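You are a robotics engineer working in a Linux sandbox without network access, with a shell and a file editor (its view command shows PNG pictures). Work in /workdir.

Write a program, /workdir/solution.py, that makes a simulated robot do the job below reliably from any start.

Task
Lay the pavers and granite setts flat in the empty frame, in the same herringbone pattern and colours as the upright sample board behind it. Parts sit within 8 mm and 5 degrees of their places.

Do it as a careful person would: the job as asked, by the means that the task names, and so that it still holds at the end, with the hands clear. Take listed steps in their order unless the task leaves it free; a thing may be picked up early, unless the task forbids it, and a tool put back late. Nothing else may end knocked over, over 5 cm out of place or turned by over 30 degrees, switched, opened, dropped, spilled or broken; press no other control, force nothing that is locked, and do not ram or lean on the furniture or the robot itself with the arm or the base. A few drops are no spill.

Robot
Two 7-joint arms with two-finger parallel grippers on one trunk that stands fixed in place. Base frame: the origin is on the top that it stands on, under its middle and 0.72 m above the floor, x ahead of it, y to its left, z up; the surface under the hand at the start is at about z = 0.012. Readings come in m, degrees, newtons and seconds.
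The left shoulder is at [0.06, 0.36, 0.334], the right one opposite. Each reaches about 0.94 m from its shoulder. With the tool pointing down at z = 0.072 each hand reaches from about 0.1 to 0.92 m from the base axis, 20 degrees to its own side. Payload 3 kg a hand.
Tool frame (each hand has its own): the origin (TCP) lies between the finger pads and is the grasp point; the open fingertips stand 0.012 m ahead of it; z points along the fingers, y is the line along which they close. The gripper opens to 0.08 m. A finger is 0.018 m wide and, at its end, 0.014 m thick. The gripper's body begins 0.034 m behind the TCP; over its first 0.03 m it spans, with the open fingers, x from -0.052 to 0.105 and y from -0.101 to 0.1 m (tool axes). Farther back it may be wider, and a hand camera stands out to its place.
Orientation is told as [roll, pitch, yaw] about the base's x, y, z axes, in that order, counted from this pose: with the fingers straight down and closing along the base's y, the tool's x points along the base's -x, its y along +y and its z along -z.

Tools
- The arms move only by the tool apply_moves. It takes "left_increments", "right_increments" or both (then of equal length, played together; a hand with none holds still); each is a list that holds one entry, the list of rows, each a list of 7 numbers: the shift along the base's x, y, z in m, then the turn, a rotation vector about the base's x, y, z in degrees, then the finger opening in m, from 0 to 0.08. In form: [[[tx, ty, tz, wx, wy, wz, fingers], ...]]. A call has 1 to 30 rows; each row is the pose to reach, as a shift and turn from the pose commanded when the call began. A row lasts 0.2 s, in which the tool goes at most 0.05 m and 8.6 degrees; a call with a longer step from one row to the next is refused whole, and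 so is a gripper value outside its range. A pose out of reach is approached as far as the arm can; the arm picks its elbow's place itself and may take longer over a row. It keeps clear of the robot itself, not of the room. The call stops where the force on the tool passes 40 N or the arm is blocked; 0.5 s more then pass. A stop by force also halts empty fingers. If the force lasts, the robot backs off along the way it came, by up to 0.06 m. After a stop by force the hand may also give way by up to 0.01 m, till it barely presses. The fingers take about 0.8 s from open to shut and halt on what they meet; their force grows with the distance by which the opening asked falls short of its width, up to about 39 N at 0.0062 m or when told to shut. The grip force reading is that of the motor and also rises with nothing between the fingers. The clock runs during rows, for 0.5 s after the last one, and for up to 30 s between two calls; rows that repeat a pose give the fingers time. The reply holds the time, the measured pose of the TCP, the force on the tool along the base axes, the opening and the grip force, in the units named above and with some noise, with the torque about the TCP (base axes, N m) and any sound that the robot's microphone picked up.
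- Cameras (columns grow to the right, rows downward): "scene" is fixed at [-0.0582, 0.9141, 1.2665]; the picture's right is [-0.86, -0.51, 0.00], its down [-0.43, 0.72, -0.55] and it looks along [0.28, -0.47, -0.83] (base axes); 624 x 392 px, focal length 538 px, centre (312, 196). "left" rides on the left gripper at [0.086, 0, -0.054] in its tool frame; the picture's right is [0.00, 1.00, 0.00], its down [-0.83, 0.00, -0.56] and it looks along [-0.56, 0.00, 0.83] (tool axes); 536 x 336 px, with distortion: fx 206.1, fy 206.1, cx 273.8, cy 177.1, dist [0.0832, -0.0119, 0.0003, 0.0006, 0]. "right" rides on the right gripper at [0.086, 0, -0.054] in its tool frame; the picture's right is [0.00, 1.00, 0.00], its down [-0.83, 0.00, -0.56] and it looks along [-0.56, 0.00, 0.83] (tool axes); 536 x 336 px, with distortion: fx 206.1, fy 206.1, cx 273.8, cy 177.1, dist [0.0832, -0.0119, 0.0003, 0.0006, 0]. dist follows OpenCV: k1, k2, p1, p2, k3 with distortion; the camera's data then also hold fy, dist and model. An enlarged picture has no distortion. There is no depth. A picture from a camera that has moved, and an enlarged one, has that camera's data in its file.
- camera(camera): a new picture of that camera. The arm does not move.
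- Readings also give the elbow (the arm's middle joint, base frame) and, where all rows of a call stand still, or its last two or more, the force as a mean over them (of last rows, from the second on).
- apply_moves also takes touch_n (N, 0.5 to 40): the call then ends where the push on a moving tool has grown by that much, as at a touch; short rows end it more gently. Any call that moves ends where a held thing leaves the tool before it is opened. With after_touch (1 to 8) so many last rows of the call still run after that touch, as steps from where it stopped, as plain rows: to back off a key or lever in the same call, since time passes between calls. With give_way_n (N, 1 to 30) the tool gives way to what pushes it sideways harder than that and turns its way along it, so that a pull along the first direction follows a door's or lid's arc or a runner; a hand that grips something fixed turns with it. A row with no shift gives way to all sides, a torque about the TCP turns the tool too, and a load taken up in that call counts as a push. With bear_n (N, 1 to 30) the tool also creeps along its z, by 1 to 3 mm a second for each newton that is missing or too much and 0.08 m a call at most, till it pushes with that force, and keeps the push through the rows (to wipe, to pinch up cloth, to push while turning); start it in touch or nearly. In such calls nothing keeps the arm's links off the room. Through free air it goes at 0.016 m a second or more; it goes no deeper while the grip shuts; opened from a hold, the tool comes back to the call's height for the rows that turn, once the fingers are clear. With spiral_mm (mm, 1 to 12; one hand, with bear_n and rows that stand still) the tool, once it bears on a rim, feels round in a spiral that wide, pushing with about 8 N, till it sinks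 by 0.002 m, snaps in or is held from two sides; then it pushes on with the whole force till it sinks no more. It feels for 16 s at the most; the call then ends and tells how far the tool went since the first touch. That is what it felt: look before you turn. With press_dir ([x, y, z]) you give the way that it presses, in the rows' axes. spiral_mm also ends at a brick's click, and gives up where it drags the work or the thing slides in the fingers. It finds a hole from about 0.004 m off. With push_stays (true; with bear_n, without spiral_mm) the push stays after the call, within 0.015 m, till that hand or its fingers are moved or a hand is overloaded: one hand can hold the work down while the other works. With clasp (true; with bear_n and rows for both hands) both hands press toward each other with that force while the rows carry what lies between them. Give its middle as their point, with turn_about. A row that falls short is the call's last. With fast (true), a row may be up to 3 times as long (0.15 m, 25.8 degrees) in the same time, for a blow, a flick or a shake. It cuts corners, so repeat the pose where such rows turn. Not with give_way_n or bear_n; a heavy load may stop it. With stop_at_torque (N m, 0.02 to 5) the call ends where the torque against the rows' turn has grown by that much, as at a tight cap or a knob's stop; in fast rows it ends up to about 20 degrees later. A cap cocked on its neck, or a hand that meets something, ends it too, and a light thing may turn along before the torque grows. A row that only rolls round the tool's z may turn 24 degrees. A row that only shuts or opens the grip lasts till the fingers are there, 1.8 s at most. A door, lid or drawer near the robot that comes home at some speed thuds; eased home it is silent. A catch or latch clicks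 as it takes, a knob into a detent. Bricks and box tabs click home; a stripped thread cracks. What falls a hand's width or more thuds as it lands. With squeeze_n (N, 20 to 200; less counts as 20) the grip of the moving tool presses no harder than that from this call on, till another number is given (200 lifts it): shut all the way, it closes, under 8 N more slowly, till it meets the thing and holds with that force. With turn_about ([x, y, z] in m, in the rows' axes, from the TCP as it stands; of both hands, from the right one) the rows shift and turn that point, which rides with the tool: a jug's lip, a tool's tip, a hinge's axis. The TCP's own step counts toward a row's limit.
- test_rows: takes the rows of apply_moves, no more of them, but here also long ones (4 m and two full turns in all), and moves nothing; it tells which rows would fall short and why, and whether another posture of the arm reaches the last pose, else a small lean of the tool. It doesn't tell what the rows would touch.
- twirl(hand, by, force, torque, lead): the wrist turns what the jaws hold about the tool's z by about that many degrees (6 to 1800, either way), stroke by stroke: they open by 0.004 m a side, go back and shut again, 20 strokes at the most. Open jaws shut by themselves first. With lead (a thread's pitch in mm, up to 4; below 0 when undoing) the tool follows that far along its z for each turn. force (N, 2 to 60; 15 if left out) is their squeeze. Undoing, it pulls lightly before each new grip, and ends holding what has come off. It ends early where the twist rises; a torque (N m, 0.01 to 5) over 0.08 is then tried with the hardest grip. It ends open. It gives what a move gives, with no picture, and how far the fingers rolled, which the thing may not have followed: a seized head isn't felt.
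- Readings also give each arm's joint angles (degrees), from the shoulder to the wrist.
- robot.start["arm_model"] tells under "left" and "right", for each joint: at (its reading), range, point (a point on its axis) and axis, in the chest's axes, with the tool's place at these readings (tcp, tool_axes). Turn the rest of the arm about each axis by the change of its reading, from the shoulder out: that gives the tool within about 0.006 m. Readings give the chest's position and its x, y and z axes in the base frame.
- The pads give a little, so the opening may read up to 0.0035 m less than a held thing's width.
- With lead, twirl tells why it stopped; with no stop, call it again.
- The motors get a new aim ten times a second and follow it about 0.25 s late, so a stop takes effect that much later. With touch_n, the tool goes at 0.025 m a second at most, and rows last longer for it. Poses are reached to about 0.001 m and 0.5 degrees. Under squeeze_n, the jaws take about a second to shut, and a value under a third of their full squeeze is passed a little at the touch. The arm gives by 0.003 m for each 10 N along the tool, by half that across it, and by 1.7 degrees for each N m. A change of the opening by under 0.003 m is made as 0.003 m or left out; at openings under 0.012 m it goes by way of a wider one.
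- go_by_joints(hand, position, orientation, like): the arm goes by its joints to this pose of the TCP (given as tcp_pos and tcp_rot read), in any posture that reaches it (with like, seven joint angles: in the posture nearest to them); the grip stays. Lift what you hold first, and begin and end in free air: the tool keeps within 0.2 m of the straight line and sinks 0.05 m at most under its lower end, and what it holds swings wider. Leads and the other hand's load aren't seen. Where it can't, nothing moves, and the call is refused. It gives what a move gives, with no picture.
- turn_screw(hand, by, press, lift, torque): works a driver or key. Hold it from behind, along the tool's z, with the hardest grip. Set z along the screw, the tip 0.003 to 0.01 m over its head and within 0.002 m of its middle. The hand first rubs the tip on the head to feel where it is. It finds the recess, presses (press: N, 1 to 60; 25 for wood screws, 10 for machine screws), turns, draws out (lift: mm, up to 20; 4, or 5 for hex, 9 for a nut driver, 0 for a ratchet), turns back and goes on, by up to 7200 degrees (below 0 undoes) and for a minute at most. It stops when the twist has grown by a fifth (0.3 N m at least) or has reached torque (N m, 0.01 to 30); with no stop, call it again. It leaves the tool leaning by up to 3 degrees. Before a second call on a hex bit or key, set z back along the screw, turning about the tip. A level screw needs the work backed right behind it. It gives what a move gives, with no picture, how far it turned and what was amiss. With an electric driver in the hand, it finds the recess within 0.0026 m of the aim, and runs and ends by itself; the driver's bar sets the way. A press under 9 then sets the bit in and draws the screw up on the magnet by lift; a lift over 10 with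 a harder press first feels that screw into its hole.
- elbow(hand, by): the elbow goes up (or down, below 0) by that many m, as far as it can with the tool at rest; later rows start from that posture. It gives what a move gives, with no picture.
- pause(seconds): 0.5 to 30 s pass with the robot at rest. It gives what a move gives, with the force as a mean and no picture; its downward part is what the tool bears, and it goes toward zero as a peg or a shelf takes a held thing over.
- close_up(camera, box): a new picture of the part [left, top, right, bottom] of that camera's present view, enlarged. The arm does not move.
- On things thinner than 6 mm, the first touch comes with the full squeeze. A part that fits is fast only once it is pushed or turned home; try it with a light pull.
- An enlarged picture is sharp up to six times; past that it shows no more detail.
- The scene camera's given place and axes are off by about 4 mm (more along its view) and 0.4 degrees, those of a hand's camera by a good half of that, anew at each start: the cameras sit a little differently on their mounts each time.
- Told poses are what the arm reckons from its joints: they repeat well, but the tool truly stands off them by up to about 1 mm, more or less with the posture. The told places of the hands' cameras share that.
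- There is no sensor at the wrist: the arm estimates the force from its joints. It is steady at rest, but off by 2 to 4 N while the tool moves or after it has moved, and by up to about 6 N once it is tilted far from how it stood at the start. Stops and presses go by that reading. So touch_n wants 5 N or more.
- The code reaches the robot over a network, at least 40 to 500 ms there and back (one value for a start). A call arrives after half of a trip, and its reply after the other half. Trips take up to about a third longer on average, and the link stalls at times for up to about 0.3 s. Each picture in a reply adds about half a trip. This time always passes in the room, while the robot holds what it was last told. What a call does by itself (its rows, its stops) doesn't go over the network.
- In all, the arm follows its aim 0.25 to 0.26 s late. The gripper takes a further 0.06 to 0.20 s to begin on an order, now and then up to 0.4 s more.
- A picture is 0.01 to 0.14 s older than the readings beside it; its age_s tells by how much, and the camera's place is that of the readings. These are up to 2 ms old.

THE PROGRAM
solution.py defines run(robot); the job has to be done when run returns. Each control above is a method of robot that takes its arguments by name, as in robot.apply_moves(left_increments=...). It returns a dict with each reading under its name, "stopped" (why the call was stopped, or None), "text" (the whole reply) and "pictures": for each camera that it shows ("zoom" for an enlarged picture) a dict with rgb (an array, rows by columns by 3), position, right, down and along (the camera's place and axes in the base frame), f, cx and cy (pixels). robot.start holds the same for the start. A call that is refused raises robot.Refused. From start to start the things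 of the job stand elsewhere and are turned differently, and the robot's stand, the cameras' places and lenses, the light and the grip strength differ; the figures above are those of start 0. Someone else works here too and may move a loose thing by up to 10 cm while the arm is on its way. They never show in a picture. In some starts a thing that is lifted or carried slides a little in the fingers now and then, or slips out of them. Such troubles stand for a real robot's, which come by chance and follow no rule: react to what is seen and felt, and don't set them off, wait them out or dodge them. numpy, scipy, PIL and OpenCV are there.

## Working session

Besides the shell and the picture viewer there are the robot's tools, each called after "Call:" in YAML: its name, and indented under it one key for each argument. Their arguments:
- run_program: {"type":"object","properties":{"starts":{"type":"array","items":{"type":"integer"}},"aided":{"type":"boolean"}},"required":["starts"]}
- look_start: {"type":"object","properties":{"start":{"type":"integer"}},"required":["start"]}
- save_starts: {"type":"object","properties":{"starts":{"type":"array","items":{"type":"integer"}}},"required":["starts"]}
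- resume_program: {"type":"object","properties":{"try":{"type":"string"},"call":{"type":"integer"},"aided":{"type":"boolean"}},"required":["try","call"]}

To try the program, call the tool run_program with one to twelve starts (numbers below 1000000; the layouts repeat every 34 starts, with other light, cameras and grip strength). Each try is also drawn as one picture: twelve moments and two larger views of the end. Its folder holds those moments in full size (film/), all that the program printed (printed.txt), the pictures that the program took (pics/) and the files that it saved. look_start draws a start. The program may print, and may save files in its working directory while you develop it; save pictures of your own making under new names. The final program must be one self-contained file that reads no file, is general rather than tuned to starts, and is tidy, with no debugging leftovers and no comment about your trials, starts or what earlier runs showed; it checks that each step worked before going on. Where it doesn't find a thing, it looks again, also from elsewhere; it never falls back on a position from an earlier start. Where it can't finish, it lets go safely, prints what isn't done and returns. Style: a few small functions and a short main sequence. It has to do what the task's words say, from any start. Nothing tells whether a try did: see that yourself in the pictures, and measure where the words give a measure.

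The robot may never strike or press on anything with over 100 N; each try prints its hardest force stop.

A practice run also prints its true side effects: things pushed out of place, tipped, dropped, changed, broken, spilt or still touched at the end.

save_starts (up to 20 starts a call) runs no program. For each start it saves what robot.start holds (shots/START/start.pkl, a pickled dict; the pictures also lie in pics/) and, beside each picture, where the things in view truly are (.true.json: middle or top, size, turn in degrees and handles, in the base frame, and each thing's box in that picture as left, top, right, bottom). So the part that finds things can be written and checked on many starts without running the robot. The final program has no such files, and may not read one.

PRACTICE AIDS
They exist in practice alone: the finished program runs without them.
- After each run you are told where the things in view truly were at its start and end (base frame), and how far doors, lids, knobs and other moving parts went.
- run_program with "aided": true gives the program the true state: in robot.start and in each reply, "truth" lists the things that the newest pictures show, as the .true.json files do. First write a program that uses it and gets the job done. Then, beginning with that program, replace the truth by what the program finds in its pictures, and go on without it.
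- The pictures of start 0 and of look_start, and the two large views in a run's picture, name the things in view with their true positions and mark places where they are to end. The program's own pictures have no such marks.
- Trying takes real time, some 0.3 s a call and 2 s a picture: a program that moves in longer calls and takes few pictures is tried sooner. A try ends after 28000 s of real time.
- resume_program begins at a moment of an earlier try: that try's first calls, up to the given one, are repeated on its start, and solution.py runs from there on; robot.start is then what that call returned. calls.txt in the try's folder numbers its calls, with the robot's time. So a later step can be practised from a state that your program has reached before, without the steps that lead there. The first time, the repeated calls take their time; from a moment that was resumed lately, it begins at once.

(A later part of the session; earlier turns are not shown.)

Call:
run_program:
  starts: [1,2,3,4,5,6,7,8,9,10,11,12]
  aided: true

```text
start 1: the program crashed; ended at 0 s after 1 calls; force stops 0; side effects: none; picture: runs/009_start1/film.png
truly, at the start (base frame, m): granite sett middle [0.212, 0.085, 0.015], turned -82.0 degrees; beige paver middle [0.591, -0.412, 0.015], turned 171.0 degrees; beige paver middle [0.605, -0.191, 0.015], turned -2.0 degrees; granite sett middle [0.234, 0.012, 0.015], turned -84.0 degrees; red paver middle [0.353, 0.408, 0.015], turned -10.0 degrees; red paver middle [0.601, 0.484, 0.015], turned 20.0 degrees; red paver middle [0.35, 0.326, 0.015], turned -9.0 degrees; red paver middle [0.373, -0.207, 0.015], turned 35.0 degrees; granite sett middle [0.223, 0.216, 0.015], turned -114.0 degrees; beige paver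 middle [0.449, 0.526, 0.015], turned -13.0 degrees; beige paver middle [0.607, 0.349, 0.015], turned -24.0 degrees; beige paver middle [0.593, -0.3, 0.015], turned -4.0 degrees; granite sett middle [0.26, -0.059, 0.015], turned -89.0 degrees; granite sett middle [0.24, 0.361, 0.015], turned 169.0 degrees; red paver middle [0.433, -0.388, 0.015], turned -5.0 degrees; red paver middle [0.35, -0.31, 0.015], turned 4.0 degrees
truly, at the end (base frame, m): granite sett middle [0.212, 0.085, 0.015], turned -82.0 degrees; beige paver middle [0.591, -0.412, 0.015], turned 171.0 degrees; beige paver middle [0.605, -0.191, 0.015], turned -2.0 degrees; granite sett middle [0.234, 0.012, 0.015], turned -84.0 degrees; red paver middle [0.353, 0.408, 0.015], turned -10.0 degrees; red paver middle [0.601, 0.484, 0.015], turned 20.0 degrees; red paver middle [0.35, 0.326, 0.015], turned -9.0 degrees; red paver middle [0.373, -0.207, 0.015], turned 35.0 degrees; granite sett middle [0.223, 0.216, 0.015], turned -114.0 degrees; beige paver middle [0.449, 0.526, 0.015], turned -13.0 degrees; beige paver middle [0.607, 0.349, 0.015], turned -24.0 degrees; beige paver middle [0.593, -0.3, 0.015], turned -4.0 degrees; granite sett middle [0.26, -0.059, 0.015], turned -89.0 degrees; granite sett middle [0.24, 0.361, 0.015], turned 169.0 degrees; red paver middle [0.433, -0.388, 0.015], turned -5.0 degrees; red paver middle [0.35, -0.31, 0.015], turned 4.0 degrees
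Traceback (most recent call last):
  File "solution.py", line 710, in run
    site = set_up(arms)
  File "solution.py", line 692, in set_up
    arm.move(np.r_[arm.aim[0] - 0.03, arm.aim[1], 0.37, 0, 0, 0])
    ~~~~~~~~^^^^^^^^^^^^^^^^^^^^^^^^^^^^^^^^^^^^^^^^^^^^^^^^^^^^^
  File "solution.py", line 302, in move
    reply = self.robot.apply_moves(**self.rows(leg + leg[-1:]), **options)
Refused: 0.0801 is not a number from 0 to 0.08

start 2: the program ran to its end; ended at 366 s after 200 calls; force stops 0; side effects: none; picture: runs/009_start2/film.png
truly, at the start (base frame, m): granite sett middle [0.226, 0.186, 0.015], turned -93.0 degrees; beige paver middle [0.539, -0.306, 0.015], turned 39.0 degrees; beige paver middle [0.54, -0.124, 0.015], turned -10.0 degrees; granite sett middle [0.259, 0.106, 0.015], turned -76.0 degrees; red paver middle [0.39, 0.498, 0.015], turned 0.0 degrees; red paver middle [0.592, 0.567, 0.015], turned -55.0 degrees; red paver middle [0.389, 0.418, 0.015], turned -10.0 degrees; red paver middle [0.409, -0.099, 0.015], turned -33.0 degrees; granite sett middle [0.247, 0.283, 0.015], turned -75.0 degrees; beige paver middle [0.47, 0.6, 0.015], turned 161.0 degrees; beige paver middle [0.623, 0.388, 0.015], turned -8.0 degrees; beige paver middle [0.543, -0.207, 0.015], turned -1.0 degrees; granite sett middle [0.24, 0.018, 0.015], turned -75.0 degrees; granite sett middle [0.277, 0.446, 0.015], turned -155.0 degrees; red paver middle [0.362, -0.313, 0.015], turned -22.0 degrees; red paver middle [0.369, -0.209, 0.015], turned -18.0 degrees
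truly, at the end (base frame, m): granite sett middle [0.226, 0.186, 0.015], turned -93.0 degrees; beige paver middle [0.425, 0.306, 0.027], turned 0.0 degrees; beige paver middle [0.458, 0.149, 0.027], turned -15.0 degrees; granite sett middle [0.259, 0.106, 0.015], turned -76.0 degrees; red paver middle [0.39, 0.498, 0.015], turned 0.0 degrees; red paver middle [0.592, 0.567, 0.015], turned -55.0 degrees; red paver middle [0.389, 0.418, 0.015], turned -10.0 degrees; red paver middle [0.409, -0.099, 0.015], turned -33.0 degrees; granite sett middle [0.247, 0.283, 0.015], turned -75.0 degrees; beige paver middle [0.484, 0.251, 0.065], turned -180.0 degrees; beige paver middle [0.623, 0.388, 0.015], turned -8.0 degrees; beige paver middle [0.481, 0.254, 0.034], turned 0.0 degrees; granite sett middle [0.24, 0.018, 0.015], turned -75.0 degrees; granite sett middle [0.277, 0.446, 0.015], turned -155.0 degrees; red paver middle [0.362, -0.313, 0.015], turned -22.0 degrees; red paver middle [0.369, -0.209, 0.015], turned -18.0 degrees
left: 15

start 3: the program ran to its end; ended at 573 s after 339 calls; force stops 0; side effects: none; picture: runs/009_start3/film.png
truly, at the start (base frame, m): granite sett middle [0.236, 0.082, 0.015], turned -78.0 degrees; beige paver middle [0.562, -0.423, 0.015], turned 12.0 degrees; beige paver middle [0.541, -0.195, 0.015], turned 1.0 degrees; granite sett middle [0.254, 0.01, 0.015], turned -93.0 degrees; red paver middle [0.412, 0.402, 0.015], turned -8.0 degrees; red paver middle [0.572, 0.507, 0.015], turned 29.0 degrees; red paver middle [0.359, 0.3, 0.015], turned 9.0 degrees; red paver middle [0.377, -0.232, 0.015], turned 7.0 degrees; granite sett middle [0.23, 0.166, 0.015], turned -117.0 degrees; beige paver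 middle [0.404, 0.53, 0.015], turned 6.0 degrees; beige paver middle [0.634, 0.324, 0.015], turned -36.0 degrees; beige paver middle [0.561, -0.305, 0.015], turned -19.0 degrees; granite sett middle [0.21, -0.092, 0.015], turned -118.0 degrees; granite sett middle [0.232, 0.316, 0.015], turned 163.0 degrees; red paver middle [0.349, -0.395, 0.015], turned 6.0 degrees; red paver middle [0.364, -0.309, 0.015], turned 7.0 degrees
truly, at the end (base frame, m): granite sett middle [0.504, 0.207, 0.027], turned 180.0 degrees; beige paver middle [0.421, 0.205, 0.027], turned -1.0 degrees; beige paver middle [0.461, 0.293, 0.028], turned 20.0 degrees; granite sett middle [0.568, 0.176, 0.025], turned -87.0 degrees; red paver middle [0.412, 0.402, 0.015], turned -8.0 degrees; red paver middle [0.572, 0.507, 0.015], turned 29.0 degrees; red paver middle [0.357, 0.305, 0.015], turned 16.0 degrees; red paver middle [0.377, -0.232, 0.015], turned 7.0 degrees; granite sett middle [0.567, 0.23, 0.025], turned -76.0 degrees; beige paver middle [0.446, 0.097, 0.043], turned -4.0 degrees; beige paver middle [0.47, 0.156, 0.048], turned 7.0 degrees; beige paver middle [0.475, 0.044, 0.027], turned -4.0 degrees; granite sett middle [0.21, -0.092, 0.015], turned -118.0 degrees; granite sett middle [0.512, 0.116, 0.036], turned -9.0 degrees; red paver middle [0.349, -0.395, 0.015], turned 6.0 degrees; red paver middle [0.364, -0.309, 0.015], turned 7.0 degrees
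left: 15

start 4: the program ran to its end; ended at 351 s after 235 calls; force stops 3, the hardest at 64 N; side effects: none; picture: runs/009_start4/film.png
truly, at the start (base frame, m): granite sett middle [0.237, 0.194, 0.015], turned -94.0 degrees; beige paver middle [0.575, -0.31, 0.015], turned 22.0 degrees; beige paver middle [0.56, -0.106, 0.015], turned 19.0 degrees; granite sett middle [0.262, 0.11, 0.015], turned -95.0 degrees; red paver middle [0.416, 0.503, 0.015], turned 12.0 degrees; red paver middle [0.553, 0.541, 0.015], turned 133.0 degrees; red paver middle [0.369, 0.407, 0.015], turned 4.0 degrees; red paver middle [0.419, -0.105, 0.015], turned -28.0 degrees; granite sett middle [0.232, 0.28, 0.015], turned -85.0 degrees; beige paver middle [0.366, 0.604, 0.015], turned -10.0 degrees; beige paver middle [0.529, 0.409, 0.015], turned -4.0 degrees; beige paver middle [0.555, -0.211, 0.015], turned -6.0 degrees; granite sett middle [0.255, 0.034, 0.015], turned -93.0 degrees; granite sett middle [0.274, 0.383, 0.015], turned -93.0 degrees; red paver middle [0.378, -0.33, 0.015], turned 22.0 degrees; red paver middle [0.365, -0.208, 0.015], turned -13.0 degrees
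truly, at the end (base frame, m): granite sett middle [0.237, 0.194, 0.015], turned -94.0 degrees; beige paver middle [0.426, 0.307, 0.027], turned 0.0 degrees; beige paver middle [0.515, 0.407, 0.025], turned -8.0 degrees; granite sett middle [0.501, 0.222, 0.037], turned 100.0 degrees; red paver middle [0.416, 0.503, 0.015], turned 12.0 degrees; red paver middle [0.553, 0.541, 0.015], turned 133.0 degrees; red paver middle [0.369, 0.407, 0.015], turned 4.0 degrees; red paver middle [0.419, -0.105, 0.015], turned -28.0 degrees; granite sett middle [0.232, 0.28, 0.015], turned -85.0 degrees; beige paver middle [0.484, 0.264, 0.044], turned -3.0 degrees; beige paver middle [0.485, 0.181, 0.034], turned -3.0 degrees; beige paver middle [0.534, 0.372, 0.025], turned -8.0 degrees; granite sett middle [0.502, 0.307, 0.027], turned -180.0 degrees; granite sett middle [0.274, 0.383, 0.015], turned -93.0 degrees; red paver middle [0.378, -0.33, 0.015], turned 22.0 degrees; red paver middle [0.365, -0.208, 0.015], turned -13.0 degrees
left: 15

start 5: the program ran to its end; ended at 511 s after 296 calls; force stops 1, the hardest at 46 N; side effects: none; picture: runs/009_start5/film.png
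truly, at the start (base frame, m): granite sett middle [0.271, 0.037, 0.015], turned -60.0 degrees; beige paver middle [0.56, -0.48, 0.015], turned -22.0 degrees; beige paver middle [0.584, -0.271, 0.015], turned 17.0 degrees; granite sett middle [0.242, -0.045, 0.015], turned -114.0 degrees; red paver middle [0.376, 0.355, 0.015], turned 9.0 degrees; red paver middle [0.596, 0.427, 0.015], turned -100.0 degrees; red paver middle [0.345, 0.257, 0.015], turned -10.0 degrees; red paver middle [0.384, -0.27, 0.015], turned -4.0 degrees; granite sett middle [0.267, 0.135, 0.015], turned 104.0 degrees; beige paver middle [0.324, 0.469, 0.015], turned 31.0 degrees; beige paver middle [0.558, 0.257, 0.015], turned 26.0 degrees; beige paver middle [0.6, -0.358, 0.015], turned -9.0 degrees; granite sett middle [0.249, -0.122, 0.015], turned -91.0 degrees; granite sett middle [0.148, 0.196, 0.015], turned 107.0 degrees; red paver middle [0.328, -0.451, 0.015], turned -27.0 degrees; red paver middle [0.359, -0.355, 0.015], turned -7.0 degrees
truly, at the end (base frame, m): granite sett middle [0.271, 0.036, 0.015], turned -59.0 degrees; beige paver middle [0.488, 0.106, 0.035], turned -1.0 degrees; beige paver middle [0.493, 0.235, 0.025], turned 0.0 degrees; granite sett middle [0.242, -0.045, 0.015], turned -114.0 degrees; red paver middle [0.376, 0.355, 0.015], turned 9.0 degrees; red paver middle [0.596, 0.427, 0.015], turned -100.0 degrees; red paver middle [0.345, 0.257, 0.015], turned -10.0 degrees; red paver middle [0.384, -0.27, 0.015], turned -4.0 degrees; granite sett middle [0.502, 0.156, 0.057], turned 90.0 degrees; beige paver middle [0.46, 0.066, 0.037], turned -1.0 degrees; beige paver middle [0.485, 0.276, 0.015], turned 0.0 degrees; beige paver middle [0.425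, 0.157, 0.027], turned 0.0 degrees; granite sett middle [0.565, 0.161, 0.025], turned 78.0 degrees; granite sett middle [0.148, 0.196, 0.015], turned 107.0 degrees; red paver middle [0.328, -0.451, 0.015], turned -27.0 degrees; red paver middle [0.359, -0.355, 0.015], turned -7.0 degrees
left: 16

start 6: the program ran to its end; ended at 644 s after 386 calls; force stops 7, the hardest at 66 N; side effects: none; picture: runs/009_start6/film.png
truly, at the start (base frame, m): granite sett middle [0.238, -0.007, 0.015], turned -107.0 degrees; beige paver middle [0.559, -0.518, 0.015], turned 106.0 degrees; beige paver middle [0.545, -0.291, 0.015], turned 5.0 degrees; granite sett middle [0.254, -0.084, 0.015], turned -179.0 degrees; red paver middle [0.502, 0.314, 0.015], turned 0.0 degrees; red paver middle [0.629, 0.334, 0.015], turned 18.0 degrees; red paver middle [0.422, 0.219, 0.015], turned -12.0 degrees; red paver middle [0.404, -0.317, 0.015], turned -4.0 degrees; granite sett middle [0.269, 0.068, 0.015], turned -98.0 degrees; beige paver middle [0.409, 0.435, 0.015], turned -34.0 degrees; beige paver middle [0.633, 0.197, 0.015], turned 18.0 degrees; beige paver middle [0.583, -0.366, 0.015], turned -2.0 degrees; granite sett middle [0.235, -0.171, 0.015], turned 110.0 degrees; granite sett middle [0.213, 0.179, 0.015], turned -90.0 degrees; red paver middle [0.305, -0.51, 0.015], turned 27.0 degrees; red paver middle [0.444, -0.418, 0.015], turned 19.0 degrees
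truly, at the end (base frame, m): granite sett middle [0.501, -0.095, 0.027], turned 177.0 degrees; beige paver middle [0.424, 0.107, 0.027], turned 0.0 degrees; beige paver middle [0.433, -0.09, 0.043], turned -14.0 degrees; granite sett middle [0.503, 0.107, 0.027], turned -90.0 degrees; red paver middle [0.548, -0.019, 0.042], turned -90.0 degrees; red paver middle [0.629, 0.334, 0.015], turned 18.0 degrees; red paver middle [0.422, 0.219, 0.015], turned -12.0 degrees; red paver middle [0.404, -0.317, 0.015], turned -4.0 degrees; granite sett middle [0.59, -0.01, 0.026], turned -90.0 degrees; beige paver middle [0.429, 0.11, 0.057], turned 0.0 degrees; beige paver middle [0.633, 0.197, 0.015], turned 18.0 degrees; beige paver middle [0.482, 0.057, 0.034], turned 0.0 degrees; granite sett middle [0.489, -0.148, 0.027], turned -175.0 degrees; granite sett middle [0.59, -0.062, 0.026], turned -90.0 degrees; red paver middle [0.305, -0.51, 0.015], turned 27.0 degrees; red paver middle [0.484, -0.019, 0.057], turned 90.0 degrees
left: 15

start 7: the program ran to its end; ended at 532 s after 331 calls; force stops 2, the hardest at 48 N; side effects: none; picture: runs/009_start7/film.png
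truly, at the start (base frame, m): granite sett middle [0.245, 0.084, 0.015], turned -102.0 degrees; beige paver middle [0.596, -0.4, 0.015], turned -1.0 degrees; beige paver middle [0.547, -0.216, 0.015], turned 1.0 degrees; granite sett middle [0.243, 0.009, 0.015], turned -78.0 degrees; red paver middle [0.448, 0.398, 0.015], turned 2.0 degrees; red paver middle [0.611, 0.51, 0.015], turned 35.0 degrees; red paver middle [0.378, 0.308, 0.015], turned 1.0 degrees; red paver middle [0.424, -0.222, 0.015], turned -12.0 degrees; granite sett middle [0.168, 0.073, 0.015], turned -88.0 degrees; beige paver middle [0.33, 0.428, 0.015], turned -91.0 degrees; beige paver middle [0.599, 0.337, 0.015], turned -27.0 degrees; beige paver middle [0.571, -0.322, 0.015], turned 1.0 degrees; granite sett middle [0.226, -0.068, 0.015], turned -91.0 degrees; granite sett middle [0.191, 0.17, 0.015], turned -111.0 degrees; red paver middle [0.347, -0.423, 0.015], turned 24.0 degrees; red paver middle [0.401, -0.318, 0.015], turned -17.0 degrees
truly, at the end (base frame, m): granite sett middle [0.586, 0.175, 0.028], turned -90.0 degrees; beige paver middle [0.596, -0.4, 0.015], turned -1.0 degrees; beige paver middle [0.469, 0.329, 0.015], turned 30.0 degrees; granite sett middle [0.509, 0.206, 0.057], turned -2.0 degrees; red paver middle [0.448, 0.401, 0.015], turned -1.0 degrees; red paver middle [0.611, 0.51, 0.015], turned 35.0 degrees; red paver middle [0.369, 0.333, 0.015], turned 26.0 degrees; red paver middle [0.424, -0.222, 0.015], turned -12.0 degrees; granite sett middle [0.565, 0.212, 0.042], turned -179.0 degrees; beige paver middle [0.33, 0.428, 0.015], turned -91.0 degrees; beige paver middle [0.425, 0.194, 0.027], turned 6.0 degrees; beige paver middle [0.463, 0.267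, 0.032], turned 25.0 degrees; granite sett middle [0.504, 0.207, 0.027], turned 0.0 degrees; granite sett middle [0.59, 0.277, 0.015], turned 122.0 degrees; red paver middle [0.347, -0.423, 0.015], turned 24.0 degrees; red paver middle [0.401, -0.318, 0.015], turned -17.0 degrees
left: 17

start 8: the program crashed; ended at 0 s after 1 calls; force stops 0; side effects: none; picture: runs/009_start8/film.png
truly, at the start (base frame, m): granite sett middle [0.256, 0.182, 0.015], turned -75.0 degrees; beige paver middle [0.557, -0.28, 0.015], turned 1.0 degrees; beige paver middle [0.59, -0.089, 0.015], turned 10.0 degrees; granite sett middle [0.208, 0.097, 0.015], turned -89.0 degrees; red paver middle [0.425, 0.506, 0.015], turned 10.0 degrees; red paver middle [0.567, 0.624, 0.015], turned -68.0 degrees; red paver middle [0.393, 0.419, 0.015], turned -3.0 degrees; red paver middle [0.379, -0.123, 0.015], turned -12.0 degrees; granite sett middle [0.218, 0.258, 0.015], turned -77.0 degrees; beige paver middle [0.288, 0.565, 0.015], turned -43.0 degrees; beige paver middle [0.644, 0.411, 0.015], turned 157.0 degrees; beige paver middle [0.535, -0.205, 0.015], turned 3.0 degrees; granite sett middle [0.247, 0.007, 0.015], turned -96.0 degrees; granite sett middle [0.278, 0.397, 0.015], turned -93.0 degrees; red paver middle [0.421, -0.333, 0.015], turned 29.0 degrees; red paver middle [0.325, -0.23, 0.015], turned -1.0 degrees
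truly, at the end (base frame, m): granite sett middle [0.256, 0.182, 0.015], turned -75.0 degrees; beige paver middle [0.557, -0.28, 0.015], turned 1.0 degrees; beige paver middle [0.59, -0.089, 0.015], turned 10.0 degrees; granite sett middle [0.208, 0.097, 0.015], turned -89.0 degrees; red paver middle [0.425, 0.506, 0.015], turned 10.0 degrees; red paver middle [0.567, 0.624, 0.015], turned -68.0 degrees; red paver middle [0.393, 0.419, 0.015], turned -3.0 degrees; red paver middle [0.379, -0.123, 0.015], turned -12.0 degrees; granite sett middle [0.218, 0.258, 0.015], turned -77.0 degrees; beige paver middle [0.288, 0.565, 0.015], turned -43.0 degrees; beige paver middle [0.644, 0.411, 0.015], turned 157.0 degrees; beige paver middle [0.535, -0.205, 0.015], turned 3.0 degrees; granite sett middle [0.247, 0.007, 0.015], turned -96.0 degrees; granite sett middle [0.278, 0.397, 0.015], turned -93.0 degrees; red paver middle [0.421, -0.333, 0.015], turned 29.0 degrees; red paver middle [0.325, -0.23, 0.015], turned -1.0 degrees
Traceback (most recent call last):
  File "solution.py", line 710, in run
    site = set_up(arms)
  File "solution.py", line 692, in set_up
    arm.move(np.r_[arm.aim[0] - 0.03, arm.aim[1], 0.37, 0, 0, 0])
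    ~~~~~~~~^^^^^^^^^^^^^^^^^^^^^^^^^^^^^^^^^^^^^^^^^^^^^^^^^^^^^
  File "solution.py", line 302, in move
    reply = self.robot.apply_moves(**self.rows(leg + leg[-1:]), **options)
Refused: 0.0801 is not a number from 0 to 0.08

start 9: the program ran to its end; ended at 693 s after 463 calls; force stops 2, the hardest at 42 N; side effects: none; picture: runs/009_start9/film.png
truly, at the start (base frame, m): granite sett middle [0.252, 0.095, 0.015], turned -73.0 degrees; beige paver middle [0.546, -0.416, 0.015], turned -25.0 degrees; beige paver middle [0.601, -0.189, 0.015], turned -18.0 degrees; granite sett middle [0.259, 0.007, 0.015], turned -73.0 degrees; red paver middle [0.318, 0.406, 0.015], turned 11.0 degrees; red paver middle [0.677, 0.429, 0.015], turned -34.0 degrees; red paver middle [0.373, 0.305, 0.015], turned 25.0 degrees; red paver middle [0.396, -0.219, 0.015], turned 7.0 degrees; granite sett middle [0.257, 0.169, 0.015], turned -96.0 degrees; beige paver middle [0.45, 0.507, 0.015], turned -25.0 degrees; beige paver middle [0.522, 0.363, 0.015], turned 100.0 degrees; beige paver middle [0.541, -0.276, 0.015], turned -3.0 degrees; granite sett middle [0.17, 0.038, 0.015], turned -123.0 degrees; granite sett middle [0.172, 0.186, 0.015], turned 166.0 degrees; red paver middle [0.346, -0.419, 0.015], turned 16.0 degrees; red paver middle [0.354, -0.323, 0.015], turned 12.0 degrees
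truly, at the end (base frame, m): granite sett middle [0.501, 0.207, 0.027], turned -90.0 degrees; beige paver middle [0.475, 0.157, 0.027], turned 0.0 degrees; beige paver middle [0.601, -0.189, 0.015], turned -18.0 degrees; granite sett middle [0.259, 0.007, 0.015], turned -73.0 degrees; red paver middle [0.448, 0.04, 0.057], turned -166.0 degrees; red paver middle [0.676, 0.425, 0.015], turned -38.0 degrees; red paver middle [0.452, 0.079, 0.027], turned 90.0 degrees; red paver middle [0.503, 0.03, 0.027], turned 90.0 degrees; granite sett middle [0.511, 0.103, 0.057], turned 179.0 degrees; beige paver middle [0.555, 0.161, 0.039], turned 0.0 degrees; beige paver middle [0.425, 0.207, 0.027], turned 180.0 degrees; beige paver middle [0.546, -0.266, 0.015], turned -18.0 degrees; granite sett middle [0.17, 0.038, 0.015], turned -123.0 degrees; granite sett middle [0.502, 0.107, 0.027], turned 90.0 degrees; red paver middle [0.571, 0.006, 0.026], turned 87.0 degrees; red paver middle [0.398, 0.125, 0.027], turned 91.0 degrees
left: 14

start 10: the program ran to its end; ended at 634 s after 404 calls; force stops 4, the hardest at 40 N; side effects: none; picture: runs/009_start10/film.png
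truly, at the start (base frame, m): granite sett middle [0.234, 0.093, 0.015], turned -95.0 degrees; beige paver middle [0.526, -0.423, 0.015], turned -105.0 degrees; beige paver middle [0.53, -0.205, 0.015], turned -9.0 degrees; granite sett middle [0.241, 0.013, 0.015], turned -79.0 degrees; red paver middle [0.415, 0.405, 0.015], turned 1.0 degrees; red paver middle [0.565, 0.493, 0.015], turned 142.0 degrees; red paver middle [0.361, 0.289, 0.015], turned 6.0 degrees; red paver middle [0.395, -0.196, 0.015], turned -36.0 degrees; granite sett middle [0.233, 0.184, 0.015], turned -87.0 degrees; beige paver middle [0.414, 0.498, 0.015], turned -176.0 degrees; beige paver middle [0.527, 0.31, 0.015], turned 22.0 degrees; beige paver middle [0.543, -0.291, 0.015], turned 16.0 degrees; granite sett middle [0.225, -0.063, 0.015], turned -78.0 degrees; granite sett middle [0.256, 0.333, 0.015], turned -81.0 degrees; red paver middle [0.39, -0.41, 0.015], turned -19.0 degrees; red paver middle [0.374, -0.298, 0.015], turned 3.0 degrees
truly, at the end (base frame, m): granite sett middle [0.504, 0.207, 0.027], turned 180.0 degrees; beige paver middle [0.425, 0.206, 0.027], turned 179.0 degrees; beige paver middle [0.53, -0.205, 0.015], turned -9.0 degrees; granite sett middle [0.577, 0.186, 0.027], turned -105.0 degrees; red paver middle [0.415, 0.405, 0.015], turned 1.0 degrees; red paver middle [0.503, 0.014, 0.027], turned 90.0 degrees; red paver middle [0.361, 0.289, 0.015], turned 6.0 degrees; red paver middle [0.442, 0.064, 0.027], turned -91.0 degrees; granite sett middle [0.589, 0.099, 0.025], turned -2.0 degrees; beige paver middle [0.414, 0.498, 0.015], turned -176.0 degrees; beige paver middle [0.527, 0.31, 0.015], turned 22.0 degrees; beige paver middle [0.477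, 0.155, 0.027], turned 1.0 degrees; granite sett middle [0.497, 0.102, 0.027], turned 180.0 degrees; granite sett middle [0.507, 0.102, 0.057], turned -90.0 degrees; red paver middle [0.39, -0.41, 0.015], turned -19.0 degrees; red paver middle [0.374, -0.298, 0.015], turned 3.0 degrees
left: 14

start 11: the program ran to its end; ended at 485 s after 333 calls; force stops 3, the hardest at 47 N; side effects: none; picture: runs/009_start11/film.png
truly, at the start (base frame, m): granite sett middle [0.235, 0.092, 0.015], turned -101.0 degrees; beige paver middle [0.558, -0.405, 0.015], turned -18.0 degrees; beige paver middle [0.543, -0.189, 0.015], turned 0.0 degrees; granite sett middle [0.265, -0.009, 0.015], turned 50.0 degrees; red paver middle [0.43, 0.399, 0.015], turned 0.0 degrees; red paver middle [0.549, 0.491, 0.015], turned -1.0 degrees; red paver middle [0.411, 0.308, 0.015], turned 32.0 degrees; red paver middle [0.348, -0.192, 0.015], turned 0.0 degrees; granite sett middle [0.272, 0.17, 0.015], turned -113.0 degrees; beige paver middle [0.286, 0.453, 0.015], turned -53.0 degrees; beige paver middle [0.625, 0.334, 0.015], turned -33.0 degrees; beige paver middle [0.596, -0.282, 0.015], turned 12.0 degrees; granite sett middle [0.274, -0.109, 0.015], turned -12.0 degrees; granite sett middle [0.182, 0.189, 0.015], turned -85.0 degrees; red paver middle [0.411, -0.414, 0.015], turned -24.0 degrees; red paver middle [0.39, -0.307, 0.015], turned -3.0 degrees
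truly, at the end (base frame, m): granite sett middle [0.502, 0.207, 0.027], turned 180.0 degrees; beige paver middle [0.466, 0.157, 0.027], turned 0.0 degrees; beige paver middle [0.487, 0.098, 0.057], turned -3.0 degrees; granite sett middle [0.268, -0.01, 0.015], turned 51.0 degrees; red paver middle [0.43, 0.399, 0.015], turned 0.0 degrees; red paver middle [0.503, 0.016, 0.027], turned -90.0 degrees; red paver middle [0.411, 0.308, 0.015], turned 32.0 degrees; red paver middle [0.348, -0.192, 0.015], turned 0.0 degrees; granite sett middle [0.272, 0.17, 0.015], turned -113.0 degrees; beige paver middle [0.479, 0.151, 0.057], turned 1.0 degrees; beige paver middle [0.427, 0.061, 0.037], turned -5.0 degrees; beige paver middle [0.425, 0.207, 0.027], turned 0.0 degrees; granite sett middle [0.498, 0.106, 0.027], turned -2.0 degrees; granite sett middle [0.182, 0.189, 0.015], turned -85.0 degrees; red paver middle [0.411, -0.414, 0.015], turned -24.0 degrees; red paver middle [0.39, -0.307, 0.015], turned -3.0 degrees
left: 15

start 12: the program ran to its end; ended at 397 s after 248 calls; force stops 0; side effects: none; picture: runs/009_start12/film.png
truly, at the start (base frame, m): granite sett middle [0.21, 0.097, 0.015], turned -84.0 degrees; beige paver middle [0.563, -0.4, 0.015], turned 7.0 degrees; beige paver middle [0.569, -0.19, 0.015], turned 7.0 degrees; granite sett middle [0.215, 0.009, 0.015], turned -112.0 degrees; red paver middle [0.5, 0.407, 0.015], turned 10.0 degrees; red paver middle [0.643, 0.502, 0.015], turned -29.0 degrees; red paver middle [0.37, 0.283, 0.015], turned 14.0 degrees; red paver middle [0.38, -0.199, 0.015], turned -7.0 degrees; granite sett middle [0.222, 0.178, 0.015], turned -94.0 degrees; beige paver middle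 [0.291, 0.417, 0.015], turned 23.0 degrees; beige paver middle [0.589, 0.308, 0.015], turned -12.0 degrees; beige paver middle [0.545, -0.324, 0.015], turned 1.0 degrees; granite sett middle [0.232, -0.076, 0.015], turned -105.0 degrees; granite sett middle [0.231, 0.278, 0.015], turned -87.0 degrees; red paver middle [0.423, -0.389, 0.015], turned 10.0 degrees; red paver middle [0.403, -0.301, 0.015], turned -4.0 degrees
truly, at the end (base frame, m): granite sett middle [0.502, 0.205, 0.027], turned 180.0 degrees; beige paver middle [0.426, 0.207, 0.027], turned 0.0 degrees; beige paver middle [0.569, -0.19, 0.015], turned 7.0 degrees; granite sett middle [0.215, 0.009, 0.015], turned -112.0 degrees; red paver middle [0.45, 0.068, 0.027], turned -90.0 degrees; red paver middle [0.502, 0.006, 0.027], turned -89.0 degrees; red paver middle [0.37, 0.283, 0.015], turned 14.0 degrees; red paver middle [0.346, 0.181, 0.027], turned -90.0 degrees; granite sett middle [0.346, 0.167, 0.057], turned -97.0 degrees; beige paver middle [0.291, 0.417, 0.015], turned 23.0 degrees; beige paver middle [0.589, 0.308, 0.015], turned -12.0 degrees; beige paver middle [0.477, 0.154, 0.027], turned 0.0 degrees; granite sett middle [0.503, 0.101, 0.027], turned -89.0 degrees; granite sett middle [0.231, 0.278, 0.015], turned -87.0 degrees; red paver middle [0.399, 0.126, 0.027], turned 88.0 degrees; red paver middle [0.398, 0.109, 0.057], turned 90.0 degrees
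left: 11
```

```bash
cd /workdir && wc -l dev/*.py && cat dev/p1_vision.py
```

```text
   29 dev/build.py
  243 dev/p1_vision.py
   64 dev/p2_arm.py
  141 dev/p3_site.py
  241 dev/p4_steps.py
   27 dev/p5_main.py
   19 dev/t_drag.py
  764 total
"""Lays pavers and setts in the frame, in the pattern of the sample board.

A pose is [x, y, z, roll, pitch, yaw] in metres and degrees. In a hand's own axes,
x points away from its camera, y along the line of the jaws and z up the fingers.
"""
import itertools
from collections import namedtuple

import cv2
import numpy as np
from scipy.ndimage import gaussian_filter1d
from scipy.optimize import least_squares, linear_sum_assignment
from scipy.spatial.transform import Rotation

LONG, WIDE, THICK = 0.102, 0.05, 0.03
SIZES = {"red": (LONG, WIDE, THICK), "beige": (LONG, WIDE, THICK), "grey": (WIDE, WIDE, THICK)}
GRID, CELL = (4, 7), 0.052
OPENING = np.multiply(GRID, CELL)
RIM, RIM_TOP, BED = 0.014, 0.026, 0.012
BEVEL = 0.0004
TIP, DEPTH = 0.0125, 0.008
HELD, SLID = (0.002, 0.0003, 0.0001, 0, 0.05, 0.2), (0.008, 0.0003, 0.002, 0, 8, 0.2)
FLAT = (0.01, 0.01, 0, 0, 0, 8)
BOARD = np.array([0.256, 0, 0.137, 0, -55, 0])
SNUG, SNUG_SHIFT = np.array([0.9865, 0.9923, 1, 1, 1, 1]), np.array([0.001, 0.0014, 0, 0, 0, 0])


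# ---------------------------------------------------------------- geometry

def turn(pose):
    return Rotation.from_euler("xyz", pose[3:], degrees=True)


def at(x=0.0, y=0.0, z=0.0, roll=0.0, pitch=0.0, yaw=0.0):
    return np.array([x, y, z, roll, pitch, yaw], float)


def placed(pose, points):
    return pose[:3] + points @ turn(pose).as_matrix().T


def local(pose, points):
    return (points - pose[:3]) @ turn(pose).as_matrix()


def compose(base, pose):
    return np.r_[placed(base, pose[:3]), (turn(base) * turn(pose)).as_euler("xyz", degrees=True)]


def relative(base, pose):
    return np.r_[local(base, pose[:3]), (turn(base).inv() * turn(pose)).as_euler("xyz", degrees=True)]


def lattice(*ticks):
    return np.array(list(itertools.product(*ticks)), float)


def pieces(middle, along, normal, shade=0):
    """Cuts an edge of the face with this normal into rows of start, end, normal and shade."""
    length = np.linalg.norm(along)
    ends = middle + np.outer(np.linspace(-1, 1, max(round(length / 0.025), 1) + 1), along) * (0.5 - 0.004 / length)
    return [[*a, *b, *normal, shade] for a, b in zip(ends, ends[1:])]


class Box:
    def __init__(self, kind, size, pose):
        self.kind, self.size, self.pose = kind, np.array(size, float), np.array(pose, float)
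        self.failures = 0

    def points(self, count=(5, 3, 2), share=1.0):
        return placed(self.pose, lattice(*(np.linspace(-0.5, 0.5, n) for n in count)) * self.size * share)

    def distance(self, points):
        out = abs(local(self.pose, points)) - self.size / 2
        return np.linalg.norm(np.maximum(out, 0), axis=-1) + np.minimum(out.max(-1), 0)

    def hides(self, eye, points):
        eye, half = local(self.pose, eye), self.size / 2 - 0.001
        cuts = np.sort(np.array([-half - eye, half - eye])[:, None] / (local(self.pose, points) - eye + 1e-12), 0)
        enter, leave = cuts[0].max(-1), cuts[1].min(-1)
        return (enter < leave) & (enter < 1) & (leave > 0)

    def edges(self):
        sides, size = np.r_[np.eye(3), -np.eye(3)], self.size - 2 * BEVEL
        return np.array([row for normal in sides for side in sides if normal @ side == 0
                         for row in pieces((normal + side) * size / 2, np.cross(normal, side) * size, normal)])


class Frame:
    """The frame, with its pose on the table under the middle of the bed."""

    def __init__(self, pose):
        self.pose = pose

    def rims(self):
        x, y = (OPENING + RIM) / 2
        return [Box("rim", size, compose(self.pose, at(side * dx, side * dy, RIM_TOP / 2))) for side in (-1, 1)
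                for dx, dy, size in ((x, 0, (RIM, 2 * y + RIM, RIM_TOP)), (0, y, (2 * x + RIM, RIM, RIM_TOP)))]

    def edges(self, only_bed=False):
        """The edges of the rim's walls, which are darker than the faces beside them."""
        up, rows = np.array([0, 0, 1.0]), []
        for out in np.array([[1, 0, 0], [0, 1, 0], [-1, 0, 0], [0, -1, 0]]):
            for grown, height, normal, side in ((0, BED + 0.0015, -out, -up), (0, RIM_TOP, -out, up),
                                                (2 * RIM, RIM_TOP, out, up)):
                size = np.r_[OPENING + grown, 0]
                rows += pieces(out * size / 2 + up * height, np.cross(normal, side) * size, normal, 1)
        return np.array([row for row in rows if row[2] < RIM_TOP or not only_bed])


def fingers(hand, width, margin=0.0):
    """The boxes of the two finger ends and of the wider parts above them."""
    return [Box("finger", np.add(size, 2 * margin), compose(hand, at(0, side * (width / 2 + out), z)))
            for side in (-1, 1) for size, out, z in (((0.018, 0.014, 0.02), 0.007, -0.002),
                                                     ((0.022, 0.03, 0.04), 0.019, 0.028))]


# ---------------------------------------------------------------- seeing

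class View:
    """A hand camera's picture as lightness, warmth and greenness relative to the wooden table."""

    def __init__(self, picture, mount, own):
        self.mount, self.own = mount, own
        self.axes = np.array([picture[k] for k in ("right", "down", "along")], float)
        self.place = np.array(picture["position"], float)
        self.lens = np.array([[picture["f"], 0, picture["cx"] - 0.5], [0, picture["f"], picture["cy"] - 0.5], [0, 0, 1]])
        r, g, b = np.log(picture["rgb"].astype(np.float32) + 8).transpose(2, 0, 1)
        image = np.dstack([(r + g + b) / 3, r - b, 2 * g - r - b])
        wood = (image[..., 1] > 0.2) & (image[..., 1] < 0.7) & (abs(image[..., 2]) < 0.2)
        self.image = image - np.median(image[wood], axis=0)

    def eye(self):
        return self.place + self.mount[:3] @ self.axes

    def matrix(self):
        fix = Rotation.from_rotvec(self.mount[3:]).as_matrix()
        return self.lens @ fix @ np.c_[self.axes, -self.axes @ self.eye()]

    def project(self, points):
        matrix = self.matrix()
        rays = points @ matrix[:, :3].T + matrix[:, 3]
        return rays[..., :2] / np.maximum(rays[..., 2:], 1e-3)

    def sample(self, pixels):
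        table = pixels.reshape(-1, pixels.shape[-2], 2).astype(np.float32)
        colours = cv2.remap(self.image, table, None, cv2.INTER_LINEAR, borderMode=cv2.BORDER_REPLICATE)
        return colours.reshape(*pixels.shape[:-1], 3)

    def sees(self, points, blockers):
        pixels = self.project(points)
        clear = ((pixels > 4) & (pixels < np.subtract(self.image.shape[1::-1], 5))).all(-1)
        for box in [*self.own, *blockers]:
            clear &= ~box.hides(self.eye(), points)
        return clear


def looks_like(kind, colours):
    light, warm, green = np.moveaxis(colours, -1, 0)
    if kind == "red":
        return (green < -0.3) & (warm > 0.15)
    if kind == "grey":
        return (warm < -0.33) & (green < -0.04) & (abs(light + 0.05) < 0.45)
    if kind == "beige":
        return (light > -0.1) & (abs(warm + 0.05) < 0.15) & (abs(green - 0.07) < 0.08)
    return abs(warm) < 0.3


def rectangles(view, centre, reach, sizes, step=0.002):
    """Level rectangles of the given colours and sizes at the height of centre: (score, kind, pose), best first."""
    n, rim = int(reach / step) + 30, 30
    mean, slope = np.full(11, 1 / 11, np.float32), np.float32([-0.5, -0.5, 0, 0.5, 0.5])
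    found = []
    for yaw in range(-45, 45, 5):
        axes = turn(at(yaw=yaw)).as_matrix()
        grid = np.c_[axes[:, :2] * step, centre - axes @ [n * step, n * step, 0]]
        plan = cv2.warpPerspective(view.image, view.matrix() @ np.r_[grid, [[0, 0, 1]]], (2 * n + 1,) * 2,
                                   flags=cv2.WARP_INVERSE_MAP | cv2.INTER_LINEAR, borderMode=cv2.BORDER_REPLICATE)
        steps = [np.sqrt(cv2.sepFilter2D(plan, -1, *k) ** 2 @ np.float32([1, 1, 2])) for k in ((slope, mean), (mean, slope))]
        edges = [np.log((s + 0.005) / (s + 0.15)) for s in steps]
        for kind, size in sizes.items():
            tint = looks_like(kind, cv2.blur(plan, (3, 3))).astype(np.float32)
            for a, b in {(size[0], size[1]), (size[1], size[0])}:
                outline = [np.roll(edges[axis], (-round(side * across / step), -round(t * along / step)), (1 - axis, axis))
                           for axis, (across, along) in enumerate(((a, b), (b, a))) for side in (-0.5, 0.5)
                           for t in (np.arange(round(along / 0.025)) + 0.5) / round(along / 0.025) - 0.5]
                cover = cv2.blur(tint, (int(a / step - 3) | 1, int(b / step - 3) | 1))
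                score = np.exp(np.mean(outline, 0)) * cover ** 2
                peaks = (score == cv2.dilate(score, np.ones((9, 9)))) & (score > 0.35)
                found += [(score[row, col], kind, at(*grid @ [col, row, 1], yaw=yaw + 90 * (a != size[0])))
                          for row, col in np.argwhere(peaks[rim:-rim, rim:-rim]) + rim]
    best = []
    for candidate in sorted(found, key=lambda f: -f[0]):
        if all(np.linalg.norm((candidate[2] - other[2])[:3]) > 0.03 for other in best):
            best.append(candidate)
    return best


def trace(view, pose, edges, blockers, reach):
    """Seeks the visible edges in the picture. Gives their middles, normals and lines (nan if not found)."""
    a, b = placed(pose, edges[:, :3]), placed(pose, edges[:, 3:6])
    span = np.linalg.norm(view.eye() - a, axis=1)
    facing = (turn(pose).apply(edges[:, 6:9]) * (view.eye() - a)).sum(1) / span
    keep = (facing > 0.25) & view.sees(a, blockers) & view.sees(b, blockers)
    if not keep.any():
        return np.zeros((0, 3)), np.zeros((0, 2)), np.zeros(0)
    edges, a, b = edges[keep], view.project(a[keep]), view.project(b[keep])
    normal = (b - a) @ [[0, -1], [1, 0]] / np.linalg.norm(b - a, axis=1, keepdims=True)
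    radius = np.clip(reach * view.lens[0, 0] / span[keep, None], 1.5, 12)
    offsets = np.arange(-16, 16.1, 0.5)
    strip = np.linspace(a, b, 16, axis=1)[:, :, None] + normal[:, None, None] * offsets[:, None]
    slope = gaussian_filter1d(view.sample(strip).mean(1), 1.6, axis=1, order=1)
    power = np.where(slope[..., 0] * edges[:, 9:] > 0, 0, np.sqrt(slope ** 2 @ [4, 4, 8]))
    low, mid, high = power[:, :-2], power[:, 1:-1], power[:, 2:]
    shift = offsets[1:-1] + 0.25 * (high - low) / (2 * mid - high - low + 1e-9)
    rank = np.where((mid > low) & (mid >= high) & (abs(shift) < 1.5 * radius), mid * np.exp(-(shift / radius) ** 2), 0)
    shift = np.where(rank.max(1) > 0.015, shift[np.arange(len(rank)), rank.argmax(1)], np.nan)
    middles = (edges[:, :3] + edges[:, 3:6]) / 2
    return middles, normal, (view.project(placed(pose, middles)) * normal).sum(1) + shift


def fit(thing, views, spread, blockers=(), reaches=(0.005, 0.003, 0.002), edges=None, mount_spread=(0,) * 6):
    """Fits a thing's pose, and the camera's mount if asked, to the pictures. Gives the share of edges that agree."""
    spread = np.r_[spread, mount_spread]
    start, mount, free = thing.pose, views[0].mount.copy(), spread > 0
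    edges = thing.edges() if edges is None else edges

    def misses(change):
        full = np.zeros(12)
        full[free] = change * spread[free]
        thing.pose = compose(start, full[:6])
        views[0].mount[:] = mount + full[6:]
        return np.concatenate([(view.project(placed(thing.pose, middles)) * normal).sum(1) - line
                               for view, (middles, normal, line) in zip(views, traces)])

    change = np.zeros(free.sum())
    for reach in reaches:
        traces = [trace(view, thing.pose, edges, blockers, reach) for view in views]
        soft = 200 * reach
        change = least_squares(lambda c: np.r_[np.arcsinh(np.nan_to_num(misses(c)) / soft) * soft / 0.4, c],
                               change, loss="soft_l1", xtol=1e-3, ftol=1e-3).x
        agree = abs(misses(change)) < 1
    return agree.sum() / max(len(agree), 6)
```

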